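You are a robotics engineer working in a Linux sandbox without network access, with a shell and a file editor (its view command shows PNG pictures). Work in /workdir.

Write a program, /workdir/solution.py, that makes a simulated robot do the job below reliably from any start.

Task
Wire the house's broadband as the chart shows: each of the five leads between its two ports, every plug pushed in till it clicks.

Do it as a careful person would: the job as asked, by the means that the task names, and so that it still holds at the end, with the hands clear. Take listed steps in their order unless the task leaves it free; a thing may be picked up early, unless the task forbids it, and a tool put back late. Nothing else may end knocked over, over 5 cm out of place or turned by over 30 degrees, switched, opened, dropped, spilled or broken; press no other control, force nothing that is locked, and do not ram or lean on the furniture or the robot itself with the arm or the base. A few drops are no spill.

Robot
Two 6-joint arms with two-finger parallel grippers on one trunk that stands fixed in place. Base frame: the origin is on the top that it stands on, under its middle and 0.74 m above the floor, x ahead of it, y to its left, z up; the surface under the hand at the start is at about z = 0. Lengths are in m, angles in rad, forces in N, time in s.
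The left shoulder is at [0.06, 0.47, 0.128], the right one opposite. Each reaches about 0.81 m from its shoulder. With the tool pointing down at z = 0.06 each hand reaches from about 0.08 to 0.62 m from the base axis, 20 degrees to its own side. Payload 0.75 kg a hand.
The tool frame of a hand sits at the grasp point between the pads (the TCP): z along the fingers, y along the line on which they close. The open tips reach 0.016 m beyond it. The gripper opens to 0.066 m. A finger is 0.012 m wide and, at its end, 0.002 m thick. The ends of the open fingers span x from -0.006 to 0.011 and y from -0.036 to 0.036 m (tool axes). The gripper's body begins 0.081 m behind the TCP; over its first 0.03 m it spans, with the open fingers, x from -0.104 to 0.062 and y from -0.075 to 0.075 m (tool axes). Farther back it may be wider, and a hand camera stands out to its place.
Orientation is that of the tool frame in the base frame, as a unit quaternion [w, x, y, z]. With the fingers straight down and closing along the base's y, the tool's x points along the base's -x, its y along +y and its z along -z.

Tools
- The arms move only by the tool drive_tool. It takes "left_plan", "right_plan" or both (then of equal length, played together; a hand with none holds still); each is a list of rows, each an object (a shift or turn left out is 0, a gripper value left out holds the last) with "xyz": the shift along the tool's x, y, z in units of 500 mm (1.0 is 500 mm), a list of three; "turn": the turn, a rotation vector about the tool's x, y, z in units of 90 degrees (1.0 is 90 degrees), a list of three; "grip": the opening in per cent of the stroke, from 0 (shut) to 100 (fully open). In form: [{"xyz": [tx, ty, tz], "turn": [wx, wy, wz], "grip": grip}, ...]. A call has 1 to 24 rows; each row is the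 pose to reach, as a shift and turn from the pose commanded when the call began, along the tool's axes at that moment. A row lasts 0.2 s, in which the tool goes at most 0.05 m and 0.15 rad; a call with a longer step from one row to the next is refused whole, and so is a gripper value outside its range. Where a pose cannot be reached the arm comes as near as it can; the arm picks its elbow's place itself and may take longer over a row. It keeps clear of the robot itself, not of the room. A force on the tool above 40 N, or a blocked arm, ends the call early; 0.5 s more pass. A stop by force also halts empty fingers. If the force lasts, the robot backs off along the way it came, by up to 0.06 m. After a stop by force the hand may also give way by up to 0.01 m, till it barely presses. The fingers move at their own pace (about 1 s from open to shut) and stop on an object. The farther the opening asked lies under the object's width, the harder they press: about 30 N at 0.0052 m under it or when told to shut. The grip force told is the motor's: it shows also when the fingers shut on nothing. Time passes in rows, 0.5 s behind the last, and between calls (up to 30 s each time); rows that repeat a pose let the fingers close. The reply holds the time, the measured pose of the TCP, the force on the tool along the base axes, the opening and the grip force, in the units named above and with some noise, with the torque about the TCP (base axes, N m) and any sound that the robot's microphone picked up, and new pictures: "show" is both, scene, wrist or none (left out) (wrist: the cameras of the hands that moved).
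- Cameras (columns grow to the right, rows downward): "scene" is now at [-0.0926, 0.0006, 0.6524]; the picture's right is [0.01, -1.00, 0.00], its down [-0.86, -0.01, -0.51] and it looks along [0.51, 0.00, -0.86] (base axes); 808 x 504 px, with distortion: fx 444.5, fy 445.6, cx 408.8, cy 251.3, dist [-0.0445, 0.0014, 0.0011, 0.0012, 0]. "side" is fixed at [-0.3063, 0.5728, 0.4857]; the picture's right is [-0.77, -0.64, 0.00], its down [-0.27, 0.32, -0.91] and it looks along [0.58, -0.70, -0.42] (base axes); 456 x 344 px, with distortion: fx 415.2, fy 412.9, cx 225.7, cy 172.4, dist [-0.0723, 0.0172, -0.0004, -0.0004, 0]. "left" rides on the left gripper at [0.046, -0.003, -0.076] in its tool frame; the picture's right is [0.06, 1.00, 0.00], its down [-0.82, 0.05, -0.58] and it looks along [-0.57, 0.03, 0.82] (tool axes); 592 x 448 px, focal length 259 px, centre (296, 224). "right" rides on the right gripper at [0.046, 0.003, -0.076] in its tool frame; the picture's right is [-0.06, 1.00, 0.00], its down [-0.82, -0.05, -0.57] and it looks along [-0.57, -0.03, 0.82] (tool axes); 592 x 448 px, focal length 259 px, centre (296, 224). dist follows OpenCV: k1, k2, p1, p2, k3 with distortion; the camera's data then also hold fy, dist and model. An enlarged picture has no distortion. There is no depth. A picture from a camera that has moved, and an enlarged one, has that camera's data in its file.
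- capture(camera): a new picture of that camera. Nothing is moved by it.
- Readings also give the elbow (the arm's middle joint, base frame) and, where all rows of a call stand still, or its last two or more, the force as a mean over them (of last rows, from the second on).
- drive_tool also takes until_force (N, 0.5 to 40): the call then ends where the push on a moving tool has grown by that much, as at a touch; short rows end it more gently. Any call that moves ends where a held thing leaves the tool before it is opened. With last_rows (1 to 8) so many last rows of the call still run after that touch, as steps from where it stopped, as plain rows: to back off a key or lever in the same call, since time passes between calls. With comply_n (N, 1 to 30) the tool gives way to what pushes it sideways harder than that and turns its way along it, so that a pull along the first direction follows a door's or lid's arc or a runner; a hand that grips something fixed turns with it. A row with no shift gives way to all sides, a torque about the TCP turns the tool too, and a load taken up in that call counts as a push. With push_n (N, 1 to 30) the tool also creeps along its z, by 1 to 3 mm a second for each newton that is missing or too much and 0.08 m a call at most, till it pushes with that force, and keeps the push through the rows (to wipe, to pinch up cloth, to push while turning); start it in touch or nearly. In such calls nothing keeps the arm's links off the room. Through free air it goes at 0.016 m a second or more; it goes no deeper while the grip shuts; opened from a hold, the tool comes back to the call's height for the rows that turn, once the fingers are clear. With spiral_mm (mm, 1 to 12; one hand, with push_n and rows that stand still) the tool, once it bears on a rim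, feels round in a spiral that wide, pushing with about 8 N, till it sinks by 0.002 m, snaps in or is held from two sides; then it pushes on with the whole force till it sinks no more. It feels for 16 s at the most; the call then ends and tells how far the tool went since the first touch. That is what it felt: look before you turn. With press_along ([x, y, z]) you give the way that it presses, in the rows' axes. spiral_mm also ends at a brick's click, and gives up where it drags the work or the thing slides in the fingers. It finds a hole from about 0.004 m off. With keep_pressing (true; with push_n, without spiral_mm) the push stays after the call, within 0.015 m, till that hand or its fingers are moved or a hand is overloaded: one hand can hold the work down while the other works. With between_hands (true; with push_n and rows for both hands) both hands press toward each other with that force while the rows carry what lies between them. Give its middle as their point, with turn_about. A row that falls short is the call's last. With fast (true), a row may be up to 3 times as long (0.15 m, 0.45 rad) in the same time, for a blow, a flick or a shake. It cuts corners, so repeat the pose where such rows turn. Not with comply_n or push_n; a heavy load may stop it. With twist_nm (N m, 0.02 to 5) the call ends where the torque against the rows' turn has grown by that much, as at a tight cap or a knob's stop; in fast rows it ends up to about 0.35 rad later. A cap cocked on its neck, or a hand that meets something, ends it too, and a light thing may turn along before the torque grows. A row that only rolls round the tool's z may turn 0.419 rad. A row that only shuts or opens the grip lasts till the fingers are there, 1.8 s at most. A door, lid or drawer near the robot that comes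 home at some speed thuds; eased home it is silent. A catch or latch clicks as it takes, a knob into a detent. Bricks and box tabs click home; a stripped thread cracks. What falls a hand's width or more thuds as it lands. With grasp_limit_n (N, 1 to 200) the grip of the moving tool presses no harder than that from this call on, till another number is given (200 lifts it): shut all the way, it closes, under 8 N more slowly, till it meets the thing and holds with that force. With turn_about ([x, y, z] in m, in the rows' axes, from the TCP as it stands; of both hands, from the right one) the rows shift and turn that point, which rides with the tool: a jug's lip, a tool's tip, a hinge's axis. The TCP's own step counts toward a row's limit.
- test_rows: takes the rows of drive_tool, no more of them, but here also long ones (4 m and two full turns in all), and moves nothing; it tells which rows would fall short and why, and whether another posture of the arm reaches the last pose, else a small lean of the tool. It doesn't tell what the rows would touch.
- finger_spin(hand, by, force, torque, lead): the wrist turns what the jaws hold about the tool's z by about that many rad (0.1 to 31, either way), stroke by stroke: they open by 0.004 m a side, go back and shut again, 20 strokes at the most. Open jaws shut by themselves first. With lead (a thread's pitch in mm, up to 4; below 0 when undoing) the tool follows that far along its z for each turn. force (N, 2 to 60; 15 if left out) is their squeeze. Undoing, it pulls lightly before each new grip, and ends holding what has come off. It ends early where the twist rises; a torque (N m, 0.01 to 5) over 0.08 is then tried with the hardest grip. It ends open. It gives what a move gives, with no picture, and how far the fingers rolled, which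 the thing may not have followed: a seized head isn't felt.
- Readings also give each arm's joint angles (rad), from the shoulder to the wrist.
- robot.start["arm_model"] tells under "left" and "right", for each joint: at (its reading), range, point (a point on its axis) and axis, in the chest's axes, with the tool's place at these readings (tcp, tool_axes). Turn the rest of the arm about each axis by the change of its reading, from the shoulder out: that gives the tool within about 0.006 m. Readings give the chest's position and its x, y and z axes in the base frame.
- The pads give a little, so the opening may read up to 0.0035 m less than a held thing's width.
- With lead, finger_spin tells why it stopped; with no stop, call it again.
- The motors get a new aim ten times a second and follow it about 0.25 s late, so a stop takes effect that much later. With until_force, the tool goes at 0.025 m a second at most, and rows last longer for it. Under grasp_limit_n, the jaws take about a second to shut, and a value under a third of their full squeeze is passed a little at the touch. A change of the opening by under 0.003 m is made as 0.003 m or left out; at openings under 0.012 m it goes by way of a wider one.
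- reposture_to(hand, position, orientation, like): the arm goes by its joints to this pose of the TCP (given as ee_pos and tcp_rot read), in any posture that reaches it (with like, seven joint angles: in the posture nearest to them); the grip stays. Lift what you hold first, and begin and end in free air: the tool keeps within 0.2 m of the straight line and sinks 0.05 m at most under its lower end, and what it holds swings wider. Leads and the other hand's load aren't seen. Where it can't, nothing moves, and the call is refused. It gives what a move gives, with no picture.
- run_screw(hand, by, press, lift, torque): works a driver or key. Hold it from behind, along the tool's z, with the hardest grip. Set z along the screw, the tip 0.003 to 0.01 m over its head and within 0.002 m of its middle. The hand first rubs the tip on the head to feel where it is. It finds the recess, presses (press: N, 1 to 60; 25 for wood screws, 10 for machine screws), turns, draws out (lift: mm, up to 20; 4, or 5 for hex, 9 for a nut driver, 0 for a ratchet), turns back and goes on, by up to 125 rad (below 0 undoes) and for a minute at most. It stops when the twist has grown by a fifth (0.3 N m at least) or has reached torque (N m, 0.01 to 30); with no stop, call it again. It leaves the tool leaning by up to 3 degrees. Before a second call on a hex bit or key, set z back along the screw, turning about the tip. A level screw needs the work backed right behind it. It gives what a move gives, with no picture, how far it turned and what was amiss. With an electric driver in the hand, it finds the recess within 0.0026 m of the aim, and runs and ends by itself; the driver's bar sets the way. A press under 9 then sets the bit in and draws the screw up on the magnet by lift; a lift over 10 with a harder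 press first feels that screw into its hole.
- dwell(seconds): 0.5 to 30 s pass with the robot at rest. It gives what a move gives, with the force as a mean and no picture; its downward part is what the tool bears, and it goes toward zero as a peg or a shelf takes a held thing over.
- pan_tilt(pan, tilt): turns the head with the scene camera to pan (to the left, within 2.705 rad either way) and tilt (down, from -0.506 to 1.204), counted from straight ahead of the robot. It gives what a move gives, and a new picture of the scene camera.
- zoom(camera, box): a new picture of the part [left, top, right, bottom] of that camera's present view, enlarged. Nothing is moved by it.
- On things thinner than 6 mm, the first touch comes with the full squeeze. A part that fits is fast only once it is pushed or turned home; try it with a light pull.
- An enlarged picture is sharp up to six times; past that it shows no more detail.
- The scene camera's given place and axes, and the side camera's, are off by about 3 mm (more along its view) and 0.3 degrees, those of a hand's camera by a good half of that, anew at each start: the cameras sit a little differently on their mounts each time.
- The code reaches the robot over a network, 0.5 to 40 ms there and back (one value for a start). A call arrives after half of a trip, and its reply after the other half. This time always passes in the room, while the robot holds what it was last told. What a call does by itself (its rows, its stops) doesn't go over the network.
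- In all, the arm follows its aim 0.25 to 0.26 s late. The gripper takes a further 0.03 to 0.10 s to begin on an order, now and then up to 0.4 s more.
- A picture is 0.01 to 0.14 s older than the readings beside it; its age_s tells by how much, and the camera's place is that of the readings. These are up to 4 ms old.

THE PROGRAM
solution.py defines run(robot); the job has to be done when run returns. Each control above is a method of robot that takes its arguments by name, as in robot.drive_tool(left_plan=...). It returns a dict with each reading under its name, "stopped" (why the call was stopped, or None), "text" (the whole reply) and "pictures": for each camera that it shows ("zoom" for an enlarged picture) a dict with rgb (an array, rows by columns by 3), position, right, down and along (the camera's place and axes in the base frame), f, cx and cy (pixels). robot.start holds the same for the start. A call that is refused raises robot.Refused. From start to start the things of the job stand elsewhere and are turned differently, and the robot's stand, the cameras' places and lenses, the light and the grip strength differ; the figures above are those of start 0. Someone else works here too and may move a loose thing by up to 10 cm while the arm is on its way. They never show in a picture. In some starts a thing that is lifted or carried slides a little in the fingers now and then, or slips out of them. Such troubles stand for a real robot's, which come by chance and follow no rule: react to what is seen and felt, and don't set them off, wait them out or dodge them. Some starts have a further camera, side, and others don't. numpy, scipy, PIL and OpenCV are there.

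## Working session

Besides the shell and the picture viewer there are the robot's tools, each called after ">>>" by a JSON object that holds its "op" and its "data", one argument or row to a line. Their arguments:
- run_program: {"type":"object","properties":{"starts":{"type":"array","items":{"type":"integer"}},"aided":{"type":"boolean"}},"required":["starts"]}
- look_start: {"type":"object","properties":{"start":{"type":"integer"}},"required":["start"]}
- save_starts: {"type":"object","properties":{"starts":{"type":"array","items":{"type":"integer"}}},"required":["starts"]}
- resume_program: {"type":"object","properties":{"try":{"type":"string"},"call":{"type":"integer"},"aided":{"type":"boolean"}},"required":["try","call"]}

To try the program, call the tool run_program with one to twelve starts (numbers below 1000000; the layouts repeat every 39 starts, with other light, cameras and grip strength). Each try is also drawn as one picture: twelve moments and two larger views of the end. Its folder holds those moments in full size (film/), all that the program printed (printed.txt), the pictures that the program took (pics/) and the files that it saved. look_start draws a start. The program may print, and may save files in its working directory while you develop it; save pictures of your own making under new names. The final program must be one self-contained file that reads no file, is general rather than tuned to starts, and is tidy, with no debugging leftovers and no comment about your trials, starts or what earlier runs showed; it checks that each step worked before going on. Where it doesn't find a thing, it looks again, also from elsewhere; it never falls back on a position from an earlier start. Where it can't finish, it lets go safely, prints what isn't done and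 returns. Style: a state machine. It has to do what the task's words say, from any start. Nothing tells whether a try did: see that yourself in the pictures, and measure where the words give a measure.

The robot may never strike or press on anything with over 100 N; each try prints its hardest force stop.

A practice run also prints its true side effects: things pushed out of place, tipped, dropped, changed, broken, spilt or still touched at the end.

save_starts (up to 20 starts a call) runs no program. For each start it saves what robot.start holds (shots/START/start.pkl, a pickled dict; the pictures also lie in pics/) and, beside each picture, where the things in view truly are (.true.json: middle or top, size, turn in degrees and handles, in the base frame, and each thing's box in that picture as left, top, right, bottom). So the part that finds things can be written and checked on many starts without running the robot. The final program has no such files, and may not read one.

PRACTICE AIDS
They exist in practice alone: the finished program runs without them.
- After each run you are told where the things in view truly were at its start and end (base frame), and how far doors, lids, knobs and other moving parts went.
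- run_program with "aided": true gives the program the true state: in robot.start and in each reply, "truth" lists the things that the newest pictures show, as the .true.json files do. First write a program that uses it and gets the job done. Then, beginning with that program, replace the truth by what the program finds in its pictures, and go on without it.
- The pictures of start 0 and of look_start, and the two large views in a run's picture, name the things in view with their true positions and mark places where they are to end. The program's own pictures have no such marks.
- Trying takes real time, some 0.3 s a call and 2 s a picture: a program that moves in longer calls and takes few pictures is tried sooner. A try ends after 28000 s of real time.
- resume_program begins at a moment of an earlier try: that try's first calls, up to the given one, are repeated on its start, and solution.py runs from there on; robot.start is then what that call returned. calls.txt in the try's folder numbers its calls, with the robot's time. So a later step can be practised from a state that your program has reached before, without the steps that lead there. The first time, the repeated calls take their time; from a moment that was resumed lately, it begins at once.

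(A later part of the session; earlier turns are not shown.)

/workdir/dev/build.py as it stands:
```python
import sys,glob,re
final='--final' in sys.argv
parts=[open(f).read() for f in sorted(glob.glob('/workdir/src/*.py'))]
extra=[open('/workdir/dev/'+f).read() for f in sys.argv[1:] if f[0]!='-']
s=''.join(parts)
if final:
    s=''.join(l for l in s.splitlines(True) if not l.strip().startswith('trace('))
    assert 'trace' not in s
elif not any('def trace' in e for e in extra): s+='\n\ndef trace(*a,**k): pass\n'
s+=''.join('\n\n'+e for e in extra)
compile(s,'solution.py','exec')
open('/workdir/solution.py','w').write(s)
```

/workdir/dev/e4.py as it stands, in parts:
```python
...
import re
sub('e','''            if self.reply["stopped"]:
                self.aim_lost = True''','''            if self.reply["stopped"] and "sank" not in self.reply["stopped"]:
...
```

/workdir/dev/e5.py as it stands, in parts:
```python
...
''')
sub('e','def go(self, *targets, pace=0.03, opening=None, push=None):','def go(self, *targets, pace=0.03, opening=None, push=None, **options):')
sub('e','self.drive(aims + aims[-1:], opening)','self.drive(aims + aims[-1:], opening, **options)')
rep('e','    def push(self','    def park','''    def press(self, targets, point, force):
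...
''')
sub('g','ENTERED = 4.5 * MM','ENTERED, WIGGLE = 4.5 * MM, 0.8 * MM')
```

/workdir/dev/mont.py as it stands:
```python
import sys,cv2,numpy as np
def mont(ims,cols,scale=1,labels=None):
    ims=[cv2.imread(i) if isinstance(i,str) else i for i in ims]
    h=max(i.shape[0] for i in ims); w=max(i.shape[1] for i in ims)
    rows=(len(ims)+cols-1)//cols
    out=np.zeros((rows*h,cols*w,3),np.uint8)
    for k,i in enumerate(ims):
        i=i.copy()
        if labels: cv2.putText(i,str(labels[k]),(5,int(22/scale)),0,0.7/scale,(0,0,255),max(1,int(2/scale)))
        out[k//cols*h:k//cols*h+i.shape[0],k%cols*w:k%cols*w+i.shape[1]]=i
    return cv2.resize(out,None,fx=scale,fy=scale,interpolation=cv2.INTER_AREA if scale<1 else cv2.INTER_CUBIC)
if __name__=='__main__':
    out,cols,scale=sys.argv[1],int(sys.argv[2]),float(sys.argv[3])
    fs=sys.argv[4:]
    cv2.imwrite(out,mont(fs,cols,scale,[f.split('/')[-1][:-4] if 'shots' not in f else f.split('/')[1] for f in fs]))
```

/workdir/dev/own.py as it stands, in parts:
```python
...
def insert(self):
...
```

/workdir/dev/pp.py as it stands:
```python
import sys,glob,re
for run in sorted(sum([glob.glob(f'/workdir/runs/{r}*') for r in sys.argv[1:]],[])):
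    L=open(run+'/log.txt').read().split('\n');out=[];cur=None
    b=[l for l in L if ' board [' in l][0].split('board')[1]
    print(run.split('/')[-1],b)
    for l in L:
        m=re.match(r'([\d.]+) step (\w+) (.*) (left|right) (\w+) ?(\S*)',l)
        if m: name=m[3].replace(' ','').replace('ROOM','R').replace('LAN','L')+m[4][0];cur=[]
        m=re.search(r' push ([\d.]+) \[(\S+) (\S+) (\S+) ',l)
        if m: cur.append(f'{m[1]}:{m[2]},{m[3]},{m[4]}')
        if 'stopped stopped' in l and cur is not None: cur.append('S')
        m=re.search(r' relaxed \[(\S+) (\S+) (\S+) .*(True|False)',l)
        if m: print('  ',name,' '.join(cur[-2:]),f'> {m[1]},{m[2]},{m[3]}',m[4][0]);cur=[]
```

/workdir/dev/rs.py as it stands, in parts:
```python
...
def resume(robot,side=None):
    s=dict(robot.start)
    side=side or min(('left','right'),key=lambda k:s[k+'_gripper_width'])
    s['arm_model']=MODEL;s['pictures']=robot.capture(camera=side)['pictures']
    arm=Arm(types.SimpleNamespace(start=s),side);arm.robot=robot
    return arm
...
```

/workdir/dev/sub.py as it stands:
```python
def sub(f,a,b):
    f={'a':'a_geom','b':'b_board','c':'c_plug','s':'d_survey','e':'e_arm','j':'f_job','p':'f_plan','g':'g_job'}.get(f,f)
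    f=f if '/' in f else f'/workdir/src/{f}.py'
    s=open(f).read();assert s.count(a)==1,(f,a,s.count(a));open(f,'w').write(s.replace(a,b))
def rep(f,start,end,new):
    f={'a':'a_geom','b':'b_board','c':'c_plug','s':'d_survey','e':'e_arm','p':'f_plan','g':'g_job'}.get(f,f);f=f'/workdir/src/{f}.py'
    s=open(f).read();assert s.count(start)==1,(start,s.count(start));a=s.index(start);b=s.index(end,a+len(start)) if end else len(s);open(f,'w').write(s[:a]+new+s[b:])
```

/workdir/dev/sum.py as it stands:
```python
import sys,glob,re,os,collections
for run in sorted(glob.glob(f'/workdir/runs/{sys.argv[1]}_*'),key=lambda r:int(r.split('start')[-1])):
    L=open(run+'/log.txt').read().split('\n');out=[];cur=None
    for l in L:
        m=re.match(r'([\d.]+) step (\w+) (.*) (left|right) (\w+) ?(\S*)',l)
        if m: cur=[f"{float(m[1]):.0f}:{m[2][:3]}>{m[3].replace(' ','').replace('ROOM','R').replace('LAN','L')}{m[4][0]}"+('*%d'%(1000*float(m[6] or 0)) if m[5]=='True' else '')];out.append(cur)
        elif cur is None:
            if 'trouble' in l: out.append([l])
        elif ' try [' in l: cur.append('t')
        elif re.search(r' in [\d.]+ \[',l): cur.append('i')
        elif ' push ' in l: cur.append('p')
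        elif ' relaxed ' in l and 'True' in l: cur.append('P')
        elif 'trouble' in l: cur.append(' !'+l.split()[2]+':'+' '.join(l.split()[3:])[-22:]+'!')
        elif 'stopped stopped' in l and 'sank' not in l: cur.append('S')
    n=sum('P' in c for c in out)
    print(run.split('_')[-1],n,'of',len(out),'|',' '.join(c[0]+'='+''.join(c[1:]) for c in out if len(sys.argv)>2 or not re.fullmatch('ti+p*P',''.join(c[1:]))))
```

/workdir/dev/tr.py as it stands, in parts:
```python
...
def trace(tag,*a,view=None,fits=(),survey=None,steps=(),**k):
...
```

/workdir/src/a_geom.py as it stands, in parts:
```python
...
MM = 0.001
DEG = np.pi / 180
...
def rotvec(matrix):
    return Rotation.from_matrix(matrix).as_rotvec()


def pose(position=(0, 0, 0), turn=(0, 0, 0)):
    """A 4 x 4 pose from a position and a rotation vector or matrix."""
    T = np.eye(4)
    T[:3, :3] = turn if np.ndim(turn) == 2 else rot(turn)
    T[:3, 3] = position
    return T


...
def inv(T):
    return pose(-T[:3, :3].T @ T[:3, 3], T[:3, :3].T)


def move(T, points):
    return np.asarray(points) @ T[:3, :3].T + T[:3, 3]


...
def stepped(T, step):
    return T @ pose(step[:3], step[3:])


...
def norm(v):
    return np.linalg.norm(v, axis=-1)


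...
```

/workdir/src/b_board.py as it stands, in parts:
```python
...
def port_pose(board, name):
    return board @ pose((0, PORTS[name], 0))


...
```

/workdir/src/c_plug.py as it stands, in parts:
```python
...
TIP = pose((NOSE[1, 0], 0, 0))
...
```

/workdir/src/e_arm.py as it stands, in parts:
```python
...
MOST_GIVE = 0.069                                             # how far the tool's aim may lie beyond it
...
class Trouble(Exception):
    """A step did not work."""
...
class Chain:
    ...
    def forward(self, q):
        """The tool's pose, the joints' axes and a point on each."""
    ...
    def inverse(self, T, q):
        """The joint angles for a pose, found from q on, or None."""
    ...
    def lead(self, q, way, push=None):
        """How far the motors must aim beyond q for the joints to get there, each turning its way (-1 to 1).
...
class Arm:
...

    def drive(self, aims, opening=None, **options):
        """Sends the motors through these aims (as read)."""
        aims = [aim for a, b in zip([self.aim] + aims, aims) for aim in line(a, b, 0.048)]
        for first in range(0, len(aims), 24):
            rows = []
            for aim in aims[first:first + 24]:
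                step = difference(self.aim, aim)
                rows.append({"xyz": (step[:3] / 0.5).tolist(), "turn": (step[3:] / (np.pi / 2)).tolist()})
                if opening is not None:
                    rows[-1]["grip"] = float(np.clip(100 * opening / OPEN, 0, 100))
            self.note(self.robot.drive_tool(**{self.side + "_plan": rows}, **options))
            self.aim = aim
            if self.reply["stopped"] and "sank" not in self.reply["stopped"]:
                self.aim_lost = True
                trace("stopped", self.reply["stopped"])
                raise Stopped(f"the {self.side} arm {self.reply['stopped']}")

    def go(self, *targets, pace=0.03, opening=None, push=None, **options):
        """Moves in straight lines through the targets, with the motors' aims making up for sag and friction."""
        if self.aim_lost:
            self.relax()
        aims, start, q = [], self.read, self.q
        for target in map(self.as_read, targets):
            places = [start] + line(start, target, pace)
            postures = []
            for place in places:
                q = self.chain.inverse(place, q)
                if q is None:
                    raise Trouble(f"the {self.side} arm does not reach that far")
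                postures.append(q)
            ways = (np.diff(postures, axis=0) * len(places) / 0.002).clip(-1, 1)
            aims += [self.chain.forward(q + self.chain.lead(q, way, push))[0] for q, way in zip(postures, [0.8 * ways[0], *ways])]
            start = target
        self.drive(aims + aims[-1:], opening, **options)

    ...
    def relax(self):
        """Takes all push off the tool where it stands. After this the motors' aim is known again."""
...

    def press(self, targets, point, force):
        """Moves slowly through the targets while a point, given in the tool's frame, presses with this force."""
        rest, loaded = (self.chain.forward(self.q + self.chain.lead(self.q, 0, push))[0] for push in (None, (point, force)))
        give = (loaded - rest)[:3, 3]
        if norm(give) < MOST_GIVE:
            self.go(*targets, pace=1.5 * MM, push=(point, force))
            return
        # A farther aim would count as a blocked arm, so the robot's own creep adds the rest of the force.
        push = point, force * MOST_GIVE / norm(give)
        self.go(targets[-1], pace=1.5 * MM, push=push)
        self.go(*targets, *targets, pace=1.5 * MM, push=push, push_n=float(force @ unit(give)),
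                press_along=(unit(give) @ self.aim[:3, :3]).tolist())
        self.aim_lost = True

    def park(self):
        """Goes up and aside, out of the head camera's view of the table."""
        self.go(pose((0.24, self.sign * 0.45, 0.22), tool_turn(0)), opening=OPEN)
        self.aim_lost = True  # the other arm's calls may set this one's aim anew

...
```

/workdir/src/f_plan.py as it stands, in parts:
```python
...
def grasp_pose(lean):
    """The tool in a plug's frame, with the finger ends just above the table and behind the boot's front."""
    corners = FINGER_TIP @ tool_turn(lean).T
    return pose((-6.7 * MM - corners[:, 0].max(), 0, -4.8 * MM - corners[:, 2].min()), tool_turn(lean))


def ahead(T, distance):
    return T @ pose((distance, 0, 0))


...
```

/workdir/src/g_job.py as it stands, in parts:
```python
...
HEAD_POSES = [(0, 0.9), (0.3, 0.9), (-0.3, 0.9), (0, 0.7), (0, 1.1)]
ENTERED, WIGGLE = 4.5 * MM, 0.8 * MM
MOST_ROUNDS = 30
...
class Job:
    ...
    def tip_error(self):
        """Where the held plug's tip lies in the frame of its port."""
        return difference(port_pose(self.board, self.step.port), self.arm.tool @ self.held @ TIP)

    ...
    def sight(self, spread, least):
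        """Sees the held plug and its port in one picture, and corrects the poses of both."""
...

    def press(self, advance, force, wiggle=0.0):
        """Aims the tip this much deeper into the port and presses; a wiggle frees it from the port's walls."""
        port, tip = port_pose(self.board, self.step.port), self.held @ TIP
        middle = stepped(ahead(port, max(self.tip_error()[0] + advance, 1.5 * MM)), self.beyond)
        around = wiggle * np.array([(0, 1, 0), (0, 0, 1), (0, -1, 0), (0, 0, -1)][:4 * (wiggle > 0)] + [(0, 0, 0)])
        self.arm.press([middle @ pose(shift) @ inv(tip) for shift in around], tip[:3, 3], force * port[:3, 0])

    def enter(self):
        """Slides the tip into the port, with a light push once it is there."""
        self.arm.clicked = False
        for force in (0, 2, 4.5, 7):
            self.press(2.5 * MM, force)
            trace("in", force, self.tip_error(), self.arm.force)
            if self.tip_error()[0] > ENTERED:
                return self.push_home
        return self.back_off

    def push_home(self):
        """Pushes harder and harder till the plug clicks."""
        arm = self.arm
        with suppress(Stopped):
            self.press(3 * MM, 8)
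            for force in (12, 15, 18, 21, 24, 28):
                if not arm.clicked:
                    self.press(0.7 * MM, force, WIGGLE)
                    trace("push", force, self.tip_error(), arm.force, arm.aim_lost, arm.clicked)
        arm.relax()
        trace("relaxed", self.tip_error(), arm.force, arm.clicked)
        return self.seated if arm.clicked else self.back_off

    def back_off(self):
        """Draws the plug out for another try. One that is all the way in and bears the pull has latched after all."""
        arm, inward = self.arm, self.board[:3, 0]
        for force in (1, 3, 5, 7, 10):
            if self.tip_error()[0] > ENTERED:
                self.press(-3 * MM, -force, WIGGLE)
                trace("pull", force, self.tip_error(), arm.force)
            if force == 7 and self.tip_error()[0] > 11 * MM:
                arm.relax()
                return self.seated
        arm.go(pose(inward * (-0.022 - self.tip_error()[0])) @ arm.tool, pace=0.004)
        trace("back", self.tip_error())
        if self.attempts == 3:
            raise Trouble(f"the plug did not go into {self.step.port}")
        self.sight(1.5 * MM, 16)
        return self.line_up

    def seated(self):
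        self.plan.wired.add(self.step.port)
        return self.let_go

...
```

```bash
cd /workdir && cat runs/045_start10/printed.txt | cut -c1-200 | head -30; cat > dev/t7.py <<'EOF'
def run(robot):
    arm=resume(robot);tip=inv(grasp_pose(30*DEG))@TIP;p=tip[:3,3];T0=arm.tool;X=np.array([1.,0,0]);c=arm.chain
    def err(): return np.r_[(move(arm.tool,p)-move(T0,p))*1000,rotvec(arm.tool[:3,:3]@T0[:3,:3].T)/DEG]
    def at(x,y=0,z=0): return pose(np.array([x,y,z])*MM)@T0
    def tq():
        tool,ax,pt=c.forward(arm.q);return np.cross(ax,tool[:3,3]-pt)@arm.force+ax@np.array(arm.reply[arm.side+'_wrist_torque'])
    def aim(T,f):
        q=c.inverse(T,arm.q);return c.forward(q+c.lead(q,0,(p,f*X)))[0]
    def out():
        for f in (3,7,11,14,16,17):
            arm.go(at(err()[0]-1.5),pace=0.0015,push=(p,-f*X))
            if err()[0]<3: break
        print('  out',f,err()[:3]);arm.go(at(0),pace=0.0015);arm.clicked=False
    def pre():
        for f in (2,5,9,13,15):
            arm.go(at(err()[0]+(3 if f<=5 else .7)),pace=0.0015,push=(p,f*X))
        print('pre',err(),arm.force,tq(),arm.clicked)
    pre()
    for f,hold in ((17,1),(19,0),(21,0),(23,0),(26,0),(29,0),(21,2),(21,5),(26,2)):
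        try:
            T=at(err()[0]+.5);arm.go(T,pace=0.0015,push=(p,15*X));a=aim(T,f)
            print(f,hold,'give %.3f'%norm((a-arm.read)[:3,3]),end=' ')
            arm.drive([a]*(1+hold))
            print(err(),arm.force,tq(),arm.clicked)
        except Stopped as e:
            print(str(e)[13:70],err(),arm.clicked)
    arm.relax()
EOF
python3 dev/build.py rs.py t7.py; tail -3 runs/043_start10/calls.txt | cut -c1-150
```

```text
plain 19 the left arm stopped in row 3 (left hand): the arm was blocked; the commanded po [ 5.5  0.1  0.2 -0.   0.1 -0. ]
d.4 19 the left arm stopped in row 3 (left hand): the arm was blocked; the commanded po [ 6.5 -0.2  0.2 -0.2  0.1 -0.1]
d.8 17 True [ 6.5  6.9  7.1  7.4  7.3 10.4] [10.4 -0.   0.4 -0.4  0.1 -0.2] [-12.7  -5.   -9.8]
  rest [ 9.2  0.2  0.4 -0.1 -0.  -0. ]
d.8 17 the left arm stopped in row 4 (left hand): the arm was blocked; the commanded po [ 8.6  0.1  0.3  0.  -0.3  0. ]
plain 5 True [8.6] [ 8.6 -0.1  0.1 -0.   0.2  0.5] [-12.3   9.9   3.2]
  rest [ 8.5 -0.   0.4  0.   0.1  0.4]
  out 18 [-62.7 -42.6  -5.3]
788 1326.0 s drive_tool
789 1326.1 s zoom
790 1326.1 s zoom
```

>>> {"op": "resume_program", "data": {
  "try": "043_start10",
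  "call": 77
}}

```text
start 10: the program ran to its end; ended at 151 s after 33 calls; force stops 0; side effects: nb blue lead a is still touched; picture: runs/047_start10/film.png
truly, at the start (base frame, m): grey lead middle [0.185, 0.287, 0.003]; grey plug middle [0.313, 0.27, 0.006], turned -114.0 degrees; grey plug middle [0.284, 0.204, 0.006], turned -114.0 degrees; blue lead middle [0.174, -0.037, 0.004]; blue plug middle [0.3, 0.003, 0.006], turned -89.0 degrees; blue plug middle [0.297, -0.071, 0.006], turned -87.0 degrees; green lead middle [0.235, 0.108, 0.003]; green plug middle [0.349, 0.168, 0.006], turned -78.0 degrees; green plug middle [0.364, 0.098, 0.006], turned -78.0 degrees; yellow lead middle [0.196, -0.26, 0.003]; yellow plug middle [0.324, -0.242, 0.006], turned -98.0 degrees; yellow plug middle [0.314, -0.313, 0.006], turned -98.0 degrees; red lead middle [0.241, -0.018, 0.003]; red plug middle [0.358, 0.028, 0.006], turned -88.0 degrees; red plug middle [0.373, -0.043, 0.006], turned -85.0 degrees; wiring chart middle [0.634, -0.025, 0.173], turned -90.0 degrees
truly, at the end (base frame, m): grey lead middle [0.185, 0.287, 0.003]; grey plug middle [0.313, 0.27, 0.006], turned -114.0 degrees; grey plug middle [0.284, 0.204, 0.006], turned -114.0 degrees; blue lead middle [0.305, -0.048, 0.029]; blue plug middle [0.424, 0.02, 0.054], turned -90.0 degrees; blue plug middle [0.424, -0.112, 0.054], turned -89.0 degrees; green lead middle [0.235, 0.108, 0.003]; green plug middle [0.349, 0.168, 0.006], turned -78.0 degrees; green plug middle [0.364, 0.098, 0.006], turned -78.0 degrees; yellow lead middle [0.196, -0.26, 0.003]; yellow plug middle [0.324, -0.242, 0.006], turned -98.0 degrees; yellow plug middle [0.314, -0.313, 0.006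], turned -98.0 degrees; red lead middle [0.242, -0.017, 0.003]; red plug middle [0.358, 0.033, 0.006], turned -87.0 degrees; red plug middle [0.373, -0.043, 0.006], turned -85.0 degrees; wiring chart middle [0.634, -0.025, 0.173], turned -90.0 degrees
pre [ 6.  -0.2 -0.3 -0.   0.2 -0. ] [-20.    6.   -0.3] [ 6.7  1.1  4.3  2.7  1.9 -0. ] False
17 1 give 0.077 [ 6.3 -0.3 -0.2  0.   0.2 -0.1] [-16.7  -4.   -1.7] [ 8.7  1.4  2.1  2.7  0.1 -0.1] False
19 0 give 0.085 stopped in row 1 (left hand): the arm was blocked; the co [ 7.5 -0.1  0.3 -0.5 -0.   0.1] False
21 0 give 0.094 stopped in row 1 (left hand): the arm was blocked; the co [ 7.9 -0.3  0.3 -0.2 -0.  -0.1] False
23 0 give 0.103 stopped in row 1 (left hand): the arm was blocked; the co [ 9.  -0.1  0.3 -0.2 -0.1  0.2] False
26 0 give 0.115 stopped in row 1 (left hand): the arm was blocked; the co [ 9.  -0.2  0.6 -0.1 -0.1  0.1] False
29 0 give 0.128 stopped in row 2 (left hand): the arm was blocked; the co [10.5 -0.2  0.5 -0.4  0.1  0.1] True
21 2 give 0.094 stopped in row 3 (left hand): the arm was blocked; the co [10.8 -0.1  0.5 -0.4  0.1  0.1] True
21 5 give 0.094 stopped in row 3 (left hand): the arm was blocked; the co [10.6 -0.3  0.7 -0.2  0.2  0.2] True
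26 2 give 0.115 stopped in row 3 (left hand): the arm was blocked; the co [10.4 -0.2  0.3 -0.3  0.1  0. ] True
```

```bash
cd /workdir && for r in 046_start12 046_start15; do grep -E " (step|try) " runs/$r/log.txt | awk '{printf "%s %s %s %s%s | ", $1,$2,$3,$4,$5}'; echo; done; for t in $(grep " try " runs/046_start15/log.txt | awk '{print $1}' | sed -n '2p;5p'); do grep " $t s" runs/046_start15/calls.txt; done;  for t in $(grep " try " runs/046_start12/log.txt | awk '{print $1}' | sed -n '4p'); do grep " $t s" runs/046_start12/calls.txt; done; grep -A14 -m1 "^2[01].* try " runs/046_start15/log.txt | cut -c1-200
```

```text
26.9 step red ROOM4 | 59.5 try [-2.4 1.30.7 | 86.6 step red LAN2 | 115.3 try [-3.1 1.10.3 | 132.6 step blue LAN3 | 160.1 try [-2.5 0.10.1 | 180.4 step blue ROOM1 | 206.9 try [-3.7 1.0-0.1 | 246.0 try [-4.6 1.0-0.5 | 284.9 try [-3.3 1.50.4 | 309.6 step yellow LAN4 | 347.7 step yellow LAN4 | 375.7 try [-2.8 -0.4-0.2 | 393.5 step yellow ROOM3 | 421.5 try [-3.4 0.51.0 | 447.3 step green ROOM2 | 485.4 step green ROOM2 | 513.5 try [-3.4 0.10.2 | 539.8 step green LAN1 | 567.0 try [-3.4 -1.1-1.0 | 592.5 step grey WANleft | 618.7 try [-2.4 0.10.6 | 639.4 step grey LINEleft | 664.5 try [-2.2 -0.60.7 | 676.3 try [-3.7 1.2-0.9 | 
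26.8 step red ROOM4 | 55.9 try [-2.0 0.2-0.6 | 74.7 step red LAN2 | 102.8 try [-3.1 -1.80.3 | 135.4 try [-2.9 0.2-0.3 | 164.7 try [-2.4 -0.1-0.5 | 188.4 step blue LAN3 | 215.1 try [-3.5 -0.0-0.2 | 250.7 try [-3.4 -0.10.4 | 288.0 try [-4.1 0.20.4 | 331.6 step green ROOM2 | 361.8 try [-2.7 0.6-0.7 | 388.1 step green LAN1 | 419.1 try [-3.5 -0.1-0.8 | 436.7 step grey WANleft | 467.7 try [-1.3 0.8-0.9 | 487.4 step grey LINEleft | 513.5 try [-3.5 0.5-0.6 | 535.9 step yellow LAN4 | 562.1 try [-1.1 -0.10.4 | 584.6 step yellow ROOM3 | 611.5 try [-4.0 -0.00.4 | 634.1 step blue ROOM1 | 672.8 step blue ROOM1 | 700.3 try [-3.2 -0.3-0.3 | 722.7 step blue LAN3 | 753.4 step blue LAN3 | 788.1 step blue LAN3 | 826.6 step blue LAN3 | 866.2 step blue LAN3 | 901.5 step blue LAN3 | 932.2 try [-3.6 0.8-0.9 | 944.1 try [-2.4 0.61.5 | 955.7 try [-4.7 -0.4-1.4 | 
65 102.8 s drive_tool
130 215.1 s drive_tool
127 206.9 s drive_tool
```

```bash
cd /workdir && cat > dev/t7.py <<'EOF'
def run(robot):
    arm=resume(robot);tip=inv(grasp_pose(30*DEG))@TIP;p=tip[:3,3];T0=arm.tool;X=np.array([1.,0,0]);c=arm.chain
    def err(): return np.r_[(move(arm.tool,p)-move(T0,p))*1000,rotvec(arm.tool[:3,:3]@T0[:3,:3].T)/DEG]
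    def at(x,y=0,z=0): return pose(np.array([x,y,z])*MM)@T0
    def tq():
        tool,ax,pt=c.forward(arm.q);return np.cross(ax,tool[:3,3]-pt)@arm.force+ax@np.array(arm.reply[arm.side+'_wrist_torque'])
    def give(): return round(norm((arm.aim-arm.read)[:3,3])*1000)
    for f in (0,2,5,8):
        arm.go(at(max(err()[0]+3,5)),pace=0.0015,push=(p,f*X))
    print('pre',err(),arm.force,give())
    x=err()[0]+.7
    for y in (0,1,2,3,2,1,0,-1,-2,-3,-4,-5,-4,-3,-2,-1,0):
        arm.go(at(x,y),pace=0.0015,push=(p,11*X));print(y,err()[:3],arm.force,tq()[:3],give(),arm.clicked)
    try:
      for f,r in ((13,1.5),(15,1.5),(15,2.5),(16,2.5),(16,3.5)):
        x=err()[0]+.7
        arm.go(*[at(x,r*np.sin(a),.6*r*np.cos(a)) for a in np.arange(0,360,45)*DEG],at(x),pace=0.003,push=(p,f*X));print(f,r,err(),arm.force,tq()[:3],give(),arm.clicked)
        if arm.clicked: break
    except Stopped as e: print(f,r,str(e)[13:70],err(),arm.clicked)
    arm.relax();print(err())
EOF
python3 dev/build.py rs.py t7.py
```

```text
(no output)
```

>>> {"op": "resume_program", "data": {
  "try": "046_start15",
  "call": 130
}}

```text
start 15: the program ran to its end; ended at 252 s after 25 calls; force stops 0; side effects: nb blue lead a is still touched; picture: runs/048_start15/film.png
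truly, at the start (base frame, m): grey lead middle [0.284, 0.323, 0.003]; grey plug middle [0.408, 0.285, 0.006], turned -123.0 degrees; grey plug middle [0.368, 0.225, 0.006], turned -123.0 degrees; blue lead middle [0.203, -0.109, 0.003]; blue plug middle [0.322, -0.058, 0.006], turned -81.0 degrees; blue plug middle [0.331, -0.129, 0.006], turned -83.0 degrees; green lead middle [0.287, 0.052, 0.003]; green plug middle [0.399, 0.121, 0.006], turned -73.0 degrees; green plug middle [0.412, 0.056, 0.006], turned -72.0 degrees; yellow lead middle [0.252, -0.394, 0.003]; yellow plug middle [0.339, -0.298, 0.006], turned -58.0 degrees; yellow plug middle [0.377, -0.359, 0.006], turned -58.0 degrees; red lead middle [0.299, -0.03, 0.005]; red plug middle [0.427, -0.044, 0.006], turned -111.0 degrees; red plug middle [0.404, -0.105, 0.006], turned -111.0 degrees; wiring chart middle [0.683, -0.046, 0.173], turned -89.0 degrees
truly, at the end (base frame, m): grey lead middle [0.284, 0.323, 0.003]; grey plug middle [0.408, 0.285, 0.006], turned -123.0 degrees; grey plug middle [0.368, 0.225, 0.006], turned -123.0 degrees; blue lead middle [0.316, -0.047, 0.018]; blue plug middle [0.474, -0.03, 0.054], turned -89.0 degrees; blue plug middle [0.35, -0.188, 0.006], turned -145.0 degrees; green lead middle [0.287, 0.052, 0.003]; green plug middle [0.398, 0.121, 0.006], turned -73.0 degrees; green plug middle [0.412, 0.056, 0.006], turned -72.0 degrees; yellow lead middle [0.252, -0.394, 0.003]; yellow plug middle [0.339, -0.298, 0.006], turned -58.0 degrees; yellow plug middle [0.377, -0.359, 0.006], turned -58.0 degrees; red lead middle [0.374, -0.142, 0.03]; red plug middle [0.474, 0.003, 0.054], turned -88.0 degrees; red plug middle [0.473, -0.287, 0.054], turned -92.0 degrees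; wiring chart middle [0.683, -0.046, 0.173], turned -89.0 degrees
pre [11.1  0.8 -0.1  0.2 -0.3  0.1] [-14.5  -6.9   1.3] 41
0 [11.2  0.8  0. ] [-16.2  -7.5   0.9] [4.  0.4 3.6] 53 False
1 [12.5  1.1 -0. ] [-17.7  -6.2   0.7] [5.2 0.5 3.6] 52 False
2 [13.8  0.8  0.1] [-11.3  -0.8   0.7] [4.5 0.2 1.7] 48 False
3 [13.7  0.6 -0. ] [-12.6   1.5   1.8] [ 5.9 -0.5  1. ] 48 False
2 [13.9  0.6 -0. ] [-6.6  5.5 -1.9] [5.2 1.  0.4] 54 False
1 [14.   0.6  0.1] [-7.8  4.4 -1.7] [5.3 0.9 0.7] 53 False
0 [14.   0.5  0. ] [-1.  12.8 -3.3] [ 5.7  1.4 -1.3] 54 False
-1 [14.1  0.5  0. ] [ 0.7 14.1 -2.3] [ 5.5  0.7 -2.1] 54 False
-2 [14.1  0.5  0. ] [ 2.8 16.  -4.1] [ 5.4  1.6 -2.2] 55 False
-3 [14.1  0.6  0.2] [ 0.2 12.  -7.1] [ 5.1  3.3 -0.3] 56 False
-4 [14.2  0.5  0.1] [ 2.5 16.3 -5.9] [ 5.9  2.4 -1.8] 56 False
-5 [14.2  0.5  0.3] [ 6.4 21.  -7.3] [ 5.9  3.1 -2.7] 57 False
-4 [14.2  0.5  0.2] [ 0.4 12.5 -7.2] [ 5.1  3.6 -0.2] 57 False
-3 [14.2  0.5  0.4] [ -6.4   5.6 -10.3] [5.3 6.  3.3] 51 False
-2 [14.   0.4  0.5] [-10.3   2.1  -6.1] [5.5 3.8 3.1] 50 False
-1 [14.   0.4  0.5] [-9.7 -0.1  0. ] [4.2 0.3 1.4] 49 False
0 [14.   0.4  0.5] [-12.1  -2.1   1.6] [ 4.4 -0.4  1.6] 48 False
13 1.5 [15.6  0.5  0.3  0.3 -0.  -0. ] [-19.8  -5.    1.6] [ 6.6 -0.   3.3] 58 True
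[15.5  0.1  0.2  0.1 -0.  -0.1]
```

```bash
cd /workdir && cp -r src dev/src_old4 && cat > /tmp/e.py <<'EOF'
import sys;sys.path.insert(0,'/workdir/dev')
from sub import *
rep('e','    def press(self, targets, point, force):','    def park(self):','''    def press(self, targets, point, force):
        """Moves slowly through the targets while a point, given in the tool's frame, presses with this force,
        or with as much of it as the soft joints allow."""
        rest, loaded = (self.chain.forward(self.q + self.chain.lead(self.q, 0, push))[0] for push in (None, (point, force)))
        self.go(*targets, pace=3 * MM, push=(point, force * MOST_GIVE / max(norm((loaded - rest)[:3, 3]), MOST_GIVE)))

''')
sub('e','def drive(self, aims, opening=None, **options):','def drive(self, aims, opening=None):')
sub('e','''self.robot.drive_tool(**{self.side + "_plan": rows}, **options))''','''self.robot.drive_tool(**{self.side + "_plan": rows}))''')
sub('e','''if self.reply["stopped"] and "sank" not in self.reply["stopped"]:''','''if self.reply["stopped"]:''')
sub('e','def go(self, *targets, pace=0.03, opening=None, push=None, **options):','def go(self, *targets, pace=0.03, opening=None, push=None):')
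sub('e','self.drive(aims + aims[-1:], opening, **options)','self.drive(aims + aims[-1:], opening)')
rep('g','    def press(self, advance, force, wiggle=0.0):','    def enter(self):','''    def press(self, advance, force, wiggle=0.0):
        """Aims the tip this much deeper into the port and presses; a wiggle frees it from the port's walls."""
        port, tip = port_pose(self.board, self.step.port), self.held @ TIP
        middle = stepped(ahead(port, max(self.tip_error()[0] + advance, 1.5 * MM)), self.beyond)
        around = [middle @ pose((0, -self.arm.sign * wiggle * np.sin(angle), 0.6 * wiggle * np.cos(angle)))
                  for angle in np.arange(0, 360, 45) * DEG if wiggle]
        self.arm.press([T @ inv(tip) for T in around + [middle]], tip[:3, 3], force * port[:3, 0])

''')
rep('g','    def push_home(self):','    def back_off(self):','''    def push_home(self):
        """Pushes harder and harder till the plug clicks."""
        arm = self.arm
        self.press(3 * MM, 8)
        for force in (12, 15, 18, 21, 24, 27, 15, 21, 27):
            with suppress(Stopped):
                self.press(MM, force, force * WIGGLE)
            trace("push", force, self.tip_error(), arm.force, arm.aim_lost, arm.clicked)
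            if arm.clicked:
                break
        arm.relax()
        trace("relaxed", self.tip_error(), arm.force, arm.clicked)
        return self.seated if arm.clicked else self.back_off

''')
sub('g','ENTERED, WIGGLE = 4.5 * MM, 0.8 * MM','ENTERED = 4.5 * MM\nWIGGLE = 0.12 * MM  # for each newton of push')
sub('g','self.press(-3 * MM, -force, WIGGLE)','self.press(-2 * MM, -force, 1.5 * MM)')
EOF
python3 /tmp/e.py; python3 dev/build.py tr.py
```

```text
(no output)
```

>>> {"op": "run_program", "data": {
  "starts": [10,12,15]
}}

```text
start 10: the program ran to its end; ended at 613 s after 346 calls; force stops 0; side effects: none; picture: runs/049_start10/film.png
truly, at the start (base frame, m): grey lead middle [0.185, 0.287, 0.003]; grey plug middle [0.313, 0.27, 0.006], turned -114.0 degrees; grey plug middle [0.284, 0.204, 0.006], turned -114.0 degrees; blue lead middle [0.174, -0.037, 0.004]; blue plug middle [0.3, 0.003, 0.006], turned -89.0 degrees; blue plug middle [0.297, -0.071, 0.006], turned -87.0 degrees; green lead middle [0.235, 0.108, 0.003]; green plug middle [0.349, 0.168, 0.006], turned -78.0 degrees; green plug middle [0.364, 0.098, 0.006], turned -78.0 degrees; yellow lead middle [0.196, -0.26, 0.003]; yellow plug middle [0.324, -0.242, 0.006], turned -98.0 degrees; yellow plug middle [0.314, -0.313, 0.006], turned -98.0 degrees; red lead middle [0.241, -0.018, 0.003]; red plug middle [0.358, 0.028, 0.006], turned -88.0 degrees; red plug middle [0.373, -0.043, 0.006], turned -85.0 degrees; wiring chart middle [0.634, -0.025, 0.173], turned -90.0 degrees
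truly, at the end (base frame, m): grey lead middle [0.304, 0.184, 0.028]; grey plug middle [0.424, 0.235, 0.054], turned -91.0 degrees; grey plug middle [0.424, 0.134, 0.054], turned -90.0 degrees; blue lead middle [0.306, -0.05, 0.026]; blue plug middle [0.424, 0.02, 0.054], turned -88.0 degrees; blue plug middle [0.424, -0.112, 0.054], turned -90.0 degrees; green lead middle [0.315, -0.033, 0.034]; green plug middle [0.424, 0.088, 0.054], turned -91.0 degrees; green plug middle [0.424, -0.154, 0.054], turned -90.0 degrees; yellow lead middle [0.308, -0.105, 0.03]; yellow plug middle [0.424, -0.014, 0.054], turned -89.0 degrees; yellow plug middle [0.424, -0.196, 0.054], turned -90.0 degrees; red lead middle [0.324, -0.092, 0.033]; red plug middle [0.424, 0.054, 0.054], turned -89.0 degrees; red plug middle [0.424, -0.238, 0.054], turned -91.0 degrees

start 12: the program ran to its end; ended at 608 s after 358 calls; force stops 0; side effects: none; picture: runs/049_start12/film.png
truly, at the start (base frame, m): grey lead middle [0.26, 0.418, 0.003]; grey plug middle [0.383, 0.377, 0.006], turned -124.0 degrees; grey plug middle [0.342, 0.318, 0.006], turned -124.0 degrees; blue lead middle [0.261, -0.029, 0.003]; blue plug middle [0.39, -0.024, 0.006], turned -104.0 degrees; blue plug middle [0.373, -0.093, 0.006], turned -104.0 degrees; green lead middle [0.313, 0.21, 0.003]; green plug middle [0.438, 0.241, 0.006], turned -92.0 degrees; green plug middle [0.436, 0.169, 0.006], turned -92.0 degrees; yellow lead middle [0.243, -0.204, 0.003]; yellow plug middle [0.371, -0.222, 0.006], turned -114.0 degrees; yellow plug middle [0.341, -0.287, 0.006], turned -114.0 degrees; red lead middle [0.277, 0.09, 0.003]; red plug middle [0.404, 0.119, 0.006], turned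 -93.0 degrees; red plug middle [0.4, 0.047, 0.006], turned -93.0 degrees; wiring chart middle [0.685, 0.067, 0.173], turned -89.0 degrees
truly, at the end (base frame, m): grey lead middle [0.353, 0.232, 0.029]; grey plug middle [0.473, 0.285, 0.054], turned -90.0 degrees; grey plug middle [0.474, 0.184, 0.054], turned -90.0 degrees; blue lead middle [0.355, 0.004, 0.025]; blue plug middle [0.473, 0.07, 0.054], turned -90.0 degrees; blue plug middle [0.473, -0.062, 0.054], turned -90.0 degrees; green lead middle [0.364, 0.017, 0.034]; green plug middle [0.474, 0.138, 0.054], turned -90.0 degrees; green plug middle [0.474, -0.104, 0.054], turned -91.0 degrees; yellow lead middle [0.357, -0.056, 0.029]; yellow plug middle [0.473, 0.035, 0.054], turned -88.0 degrees; yellow plug middle [0.473, -0.146, 0.054], turned -91.0 degrees; red lead middle [0.374, -0.044, 0.033]; red plug middle [0.474, 0.103, 0.054], turned -88.0 degrees; red plug middle [0.474, -0.187, 0.054], turned -92.0 degrees

start 15: the program ran to its end; ended at 564 s after 332 calls; force stops 0; side effects: none; picture: runs/049_start15/film.png
truly, at the start (base frame, m): grey lead middle [0.284, 0.323, 0.003]; grey plug middle [0.408, 0.285, 0.006], turned -123.0 degrees; grey plug middle [0.368, 0.225, 0.006], turned -123.0 degrees; blue lead middle [0.203, -0.109, 0.003]; blue plug middle [0.322, -0.058, 0.006], turned -81.0 degrees; blue plug middle [0.331, -0.129, 0.006], turned -83.0 degrees; green lead middle [0.287, 0.052, 0.003]; green plug middle [0.399, 0.121, 0.006], turned -73.0 degrees; green plug middle [0.412, 0.056, 0.006], turned -72.0 degrees; yellow lead middle [0.252, -0.394, 0.003]; yellow plug middle [0.339, -0.298, 0.006], turned -58.0 degrees; yellow plug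 middle [0.377, -0.359, 0.006], turned -58.0 degrees; red lead middle [0.299, -0.03, 0.005]; red plug middle [0.427, -0.044, 0.006], turned -111.0 degrees; red plug middle [0.404, -0.105, 0.006], turned -111.0 degrees; wiring chart middle [0.683, -0.046, 0.173], turned -89.0 degrees
truly, at the end (base frame, m): grey lead middle [0.354, 0.133, 0.029]; grey plug middle [0.474, 0.185, 0.054], turned -90.0 degrees; grey plug middle [0.474, 0.084, 0.054], turned -90.0 degrees; blue lead middle [0.358, -0.08, 0.031]; blue plug middle [0.474, -0.03, 0.054], turned -89.0 degrees; blue plug middle [0.474, -0.162, 0.054], turned -90.0 degrees; green lead middle [0.365, -0.085, 0.03]; green plug middle [0.474, 0.038, 0.054], turned -89.0 degrees; green plug middle [0.473, -0.203, 0.054], turned -92.0 degrees; yellow lead middle [0.36, -0.144, 0.031]; yellow plug middle [0.473, -0.064, 0.054], turned -90.0 degrees; yellow plug middle [0.474, -0.246, 0.054], turned -91.0 degrees; red lead middle [0.374, -0.142, 0.03]; red plug middle [0.473, 0.003, 0.054], turned -88.0 degrees; red plug middle [0.474, -0.287, 0.054], turned -92.0 degrees
```

```bash
cd /workdir; python3 dev/pp.py 049_; python3 dev/sum.py 049
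```

```text
049_start10  [0.43 0.06 0.05] -0.000443 
   R1r 12:7.1,0.5,0.1 15:11.1,0.6,0.0 > 11.5,0.1,-0.1 T
   L3l 24:11.6,-0.2,-0.5 27:15.4,-0.2,-0.1 > 14.7,0.1,0.5 T
   R4r 15:9.7,-0.1,-0.4 18:12.2,0.1,-0.3 > 12.5,-0.3,-0.6 T
   L2r 15:7.2,0.6,0.3 18:10.5,0.6,0.1 > 10.9,0.1,-0.0 T
   L4r 15:9.1,0.6,-0.6 18:12.9,0.6,-0.5 > 13.0,-0.0,-0.6 T
   R3r 15:10.9,-0.1,-0.5 18:12.8,-0.0,-0.5 > 13.1,-0.4,-0.7 T
   R2r 15:10.1,0.1,-0.2 18:12.1,-0.0,-0.1 > 12.5,-0.5,-0.3 T
   L1l 15:11.1,-0.7,-0.3 18:14.5,-0.7,-0.0 > 13.6,-0.7,0.2 T
   WANl 15:10.7,-0.2,-0.7 18:14.9,-0.1,-0.6 > 14.4,0.1,0.2 T
   LINEl 12:11.3,-0.5,-0.3 15:13.8,-0.9,-0.3 > 13.5,-0.7,-0.2 T
049_start12  [0.48 0.1  0.05] -0.00388 
   R4r 15:9.5,0.9,-1.2 18:12.7,1.0,-0.8 > 12.9,-0.2,-1.0 T
   L2l 12:12.5,1.5,-0.1 > 12.7,0.3,-0.3 T
   L3l 12:9.4,1.2,-0.4 15:12.5,1.6,-0.4 > 13.0,0.4,-0.4 T
   R1r 12:8.1,1.2,-0.6 15:11.1,1.4,-0.7 > 11.4,0.1,-0.5 T
   L4r 15:9.3,2.3,-0.8 18:11.6,2.1,-0.9 > 11.4,0.7,-0.9 T
   R3r 12:8.8,0.6,-1.0 15:11.9,1.0,-0.8 > 11.9,-0.0,-1.0 T
   R2r 15:10.8,1.6,-0.7 18:12.3,2.0,-0.4 > 12.5,0.2,-0.3 T
   L1l 15:12.0,1.6,-0.0 18:14.0,2.2,-0.3 > 13.8,1.2,-0.2 T
   WANl 12:11.9,1.1,-0.9 15:14.2,1.3,-0.9 > 14.0,0.4,-1.3 T
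   LINEl 12:8.9,1.2,-0.1 15:12.0,1.3,0.1 > 12.1,0.6,0.1 T
049_start15  [0.48 0.   0.05] -0.00129 
   R4r 12:9.9,0.3,0.1 15:12.8,0.6,0.2 > 12.8,0.3,0.3 T
   L2r 12:9.6,0.8,-0.2 15:12.7,0.9,-0.1 > 12.6,0.1,-0.4 T
   L3r 15:11.1,0.7,0.0 18:13.7,0.6,0.2 > 13.6,0.2,0.1 T
   R1r 15:10.6,1.0,0.0 18:12.4,1.0,0.1 > 12.1,0.6,0.1 T
   L4r 12:9.4,1.0,-0.4 15:12.3,0.9,-0.4 > 12.2,0.1,-0.6 T
   R3r 18:10.4,0.7,0.3 21:13.0,0.9,0.1 > 13.0,0.4,0.1 T
   R2r 15:9.1,0.8,-0.2 18:11.9,0.9,-0.2 > 12.0,0.2,-0.4 T
   L1l 12:9.9,1.8,0.2 15:14.4,2.2,0.3 > 14.0,0.1,0.5 T
   WANl 12:9.2,1.6,-0.2 15:14.1,2.0,-0.0 > 13.7,0.4,0.1 T
   LINEl 12:11.6,1.1,0.9 15:13.7,1.4,1.0 > 13.6,0.5,1.0 T
start10 10 of 11 | 199:red>L2r*65=
start12 10 of 11 | 131:blu>L3l=ttiiippP 343:gre>R2l*0= 381:gre>R2r=tiiiitiiiipppP 449:gre>L1l=tiiiitiiipppP
start15 10 of 10 | 407:gre>L1l=ttiiiippP
```

```bash
cd /workdir && python3 dev/sum.py 046 1 | grep start7 | cut -c1-1500; ls runs/046_start7/*survey.jpg | wc -l; cat dev/sv2.py dev/tp.py; python3 dev/sv2.py 046 7:0,1,2,3,4,5,6,8
```

```text
start7 3 of 30 | 26:blu>L3r=tiiiipSP 77:blu>R1r=tiiiippppSP 133:red>R4r=tiiiitiiiippppP 202:red>L2r*45= 236:red>L2r*45= 272:red>L2r*65=S !lift:e from after the stop)! 313:red>L2r*55= 350:red>L2r= !hover: not where it was seen! 370:red>L2r*85= 408:red>L2r= !hover: not where it was seen! 427:red>L2r*45= !descend: not where it was seen! 452:red>L2r*65= 490:red>L2r= !hover: not where it was seen! 511:red>L2r*85= 547:red>L2r= !hover: not where it was seen! 568:red>L2r= !hover: not where it was seen! 588:red>L2r*95= 626:red>L2r*105= 662:red>L2r*65= 702:red>L2r*0= !hover: not where it was seen! 721:red>L2r*55= 760:red>L2r*45= 795:red>L2r*55= 828:red>L2r*45= 864:red>L2r= !lift:e fingers as it should! 901:red>L2r*45= 935:red>L2r= !grasp:lose on the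 lead alone! 967:red>L2r*45= 1007:red>L2r= !descend: not where it was seen! 1033:red>L2r= !descend: not where it was seen! !survey:too many tries!
30
import sys,cv2,re
sys.path.insert(0,'/workdir/dev')
from mont import mont
ims=[];labs=[]
for arg in sys.argv[2:]:
    st,sel=arg.split(':');run=f'{sys.argv[1]}_start{st}';L=open(f'/workdir/runs/{run}/log.txt').read().split('\n');S=[]
    for i,l in enumerate(L):
        if re.match(r'\s+[\d.]+ survey',l):
            n=l.split()[-1];m=re.match(r'[\d.]+ step (\w+) (.*) (left|right) (\w+) ?(\S*)',L[i+1])
            S.append((f'/workdir/runs/{run}/{n}_survey.jpg',f"{st}:{len(S)} {float(l.split()[0]):.0f}s "+(f"{m[1]}>{m[2]} {m[3][0]} {m[5] if m[4][0]=='T' else ''}" if m else '')))
    for k in eval('['+sel+']'):
        if -len(S)<=k<len(S): ims.append(cv2.imread(S[k][0])[20:,110:-40]);labs.append(S[k][1])
cols=2 if len(ims)<=4 else 3
cv2.imwrite('/workdir/dev/v/m.png',mont(ims,cols,min(.8,1560/cols/ims[0].shape[1]),labs))
# replay planner on survey dumps
from vis import *
import time,types
G=src();globals().update(G)
def load(p):
    d=pickle.load(open(p,'rb'))
    if 'views' not in d: return None
    n=int(p.split('start')[1].split('/')[0])
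    st=pickle.load(open(f'/workdir/shots/{n%39 if n%39<27 else 0}/start.pkl','rb'))
    rb=types.SimpleNamespace(start=st);arms=[Arm(rb,'left'),Arm(rb,'right')]
    for a,c in zip(arms,d['cal']): a.offset,a.twist=c
    P=Planner(arms,d['board'],d['chart']);P.wired=d['wired'];P.tried=d['tried']
    return P,Survey([unview(G,v) for v in d['views']],d['board'])
if __name__=='__main__':
  for run in sys.argv[1:]:
    for p in sorted(glob.glob(f'/workdir/runs/{run}*.pkl' if '/' in run else f'/workdir/runs/{run}/s*.pkl')):
        r=load(p)
        if r is None: continue
        P,S=r;t=time.time();s=P.next_step(S);t=time.time()-t
        sh={port:S.shows_plug(c,port_pose(P.board,port)) for c,ps in P.chart.items() for port in ps}
        pl=''
        if s and not s.to_port:
            c,tool=P.place_for(s,inv(s.grasp));q=inv(P.board)@ahead(tool@inv(s.grasp),s.behind);pl='from %s to %s yaw %.0f c%.1f'%(P.on_board(ahead(s.spot,s.behind)[:3,3])[:2],q[:2,3],yaw_of(q)/DEG,c)
        print(p.split('start')[1][:-4],len(P.wired),s and (s.colour,s.port,s.arm.side[0],round(s.behind,3),round(float(s.cost),1)),pl,'%.1fs'%t,'min wired %.2f'%min([v for k,v in sh.items() if k in P.wired],default=1),'max free %.2f'%max(v for k,v in sh.items() if k not in P.wired))
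```

View /workdir/dev/v/m.png

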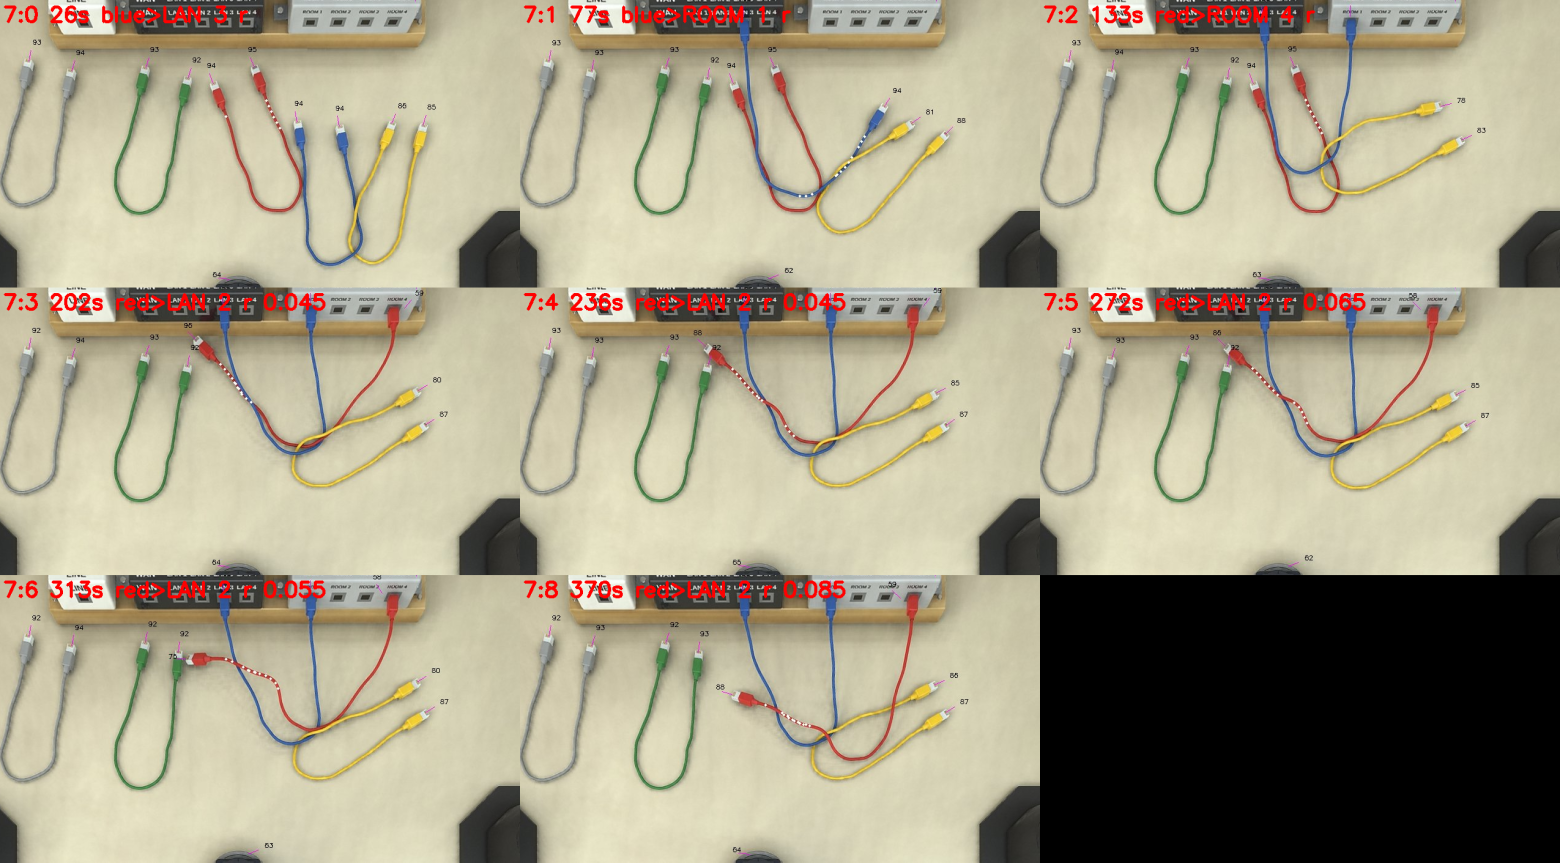

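```bash
cd /workdir && cat > /tmp/e.py <<'EOF'
import sys;sys.path.insert(0,'/workdir/dev')
from sub import *
rep('g','    def push_home(self):','    def seated(self):','''    def push_home(self):
        """Pushes harder and harder till the plug clicks."""
        arm = self.arm
        self.press(3 * MM, 8)
        for advance, force in itertools.product((MM, 2.5 * MM), (12, 15, 18, 21, 24, 27)):
            if arm.clicked or self.tip_error()[0] < ENTERED or arm.width < 0.009:
                break
            with suppress(Stopped):
                self.press(advance, force, force * WIGGLE)
            trace("push", force, self.tip_error(), arm.force, arm.aim_lost, arm.clicked)
        arm.relax()
        trace("relaxed", self.tip_error(), arm.force, arm.clicked)
        return self.seated if arm.clicked else self.back_off

    def back_off(self):
        """Draws the plug out for another try. One that bears the pull has latched after all."""
        arm, inward = self.arm, self.board[:3, 0]
        for force in (1, 2, 3, 4, 5, 7, 9):
            if self.tip_error()[0] > ENTERED:
                self.press(-2 * MM, -force, 1.5 * MM)
                trace("pull", force, self.tip_error(), arm.force)
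        if self.tip_error()[0] > ENTERED:
            arm.relax()
            print(f"back_off: the plug is fast in {self.step.port}, but no click was heard")
            return self.seated
        arm.go(pose(inward * (-0.022 - self.tip_error()[0])) @ arm.tool, pace=0.004)
        trace("back", self.tip_error())
        if self.attempts == 4:
            raise Trouble(f"the plug did not go into {self.step.port}")
        self.sight(1.5 * MM, 16)
        return self.line_up

''')
EOF
python3 /tmp/e.py; python3 dev/build.py tr.py
```

```text
(no output)
```

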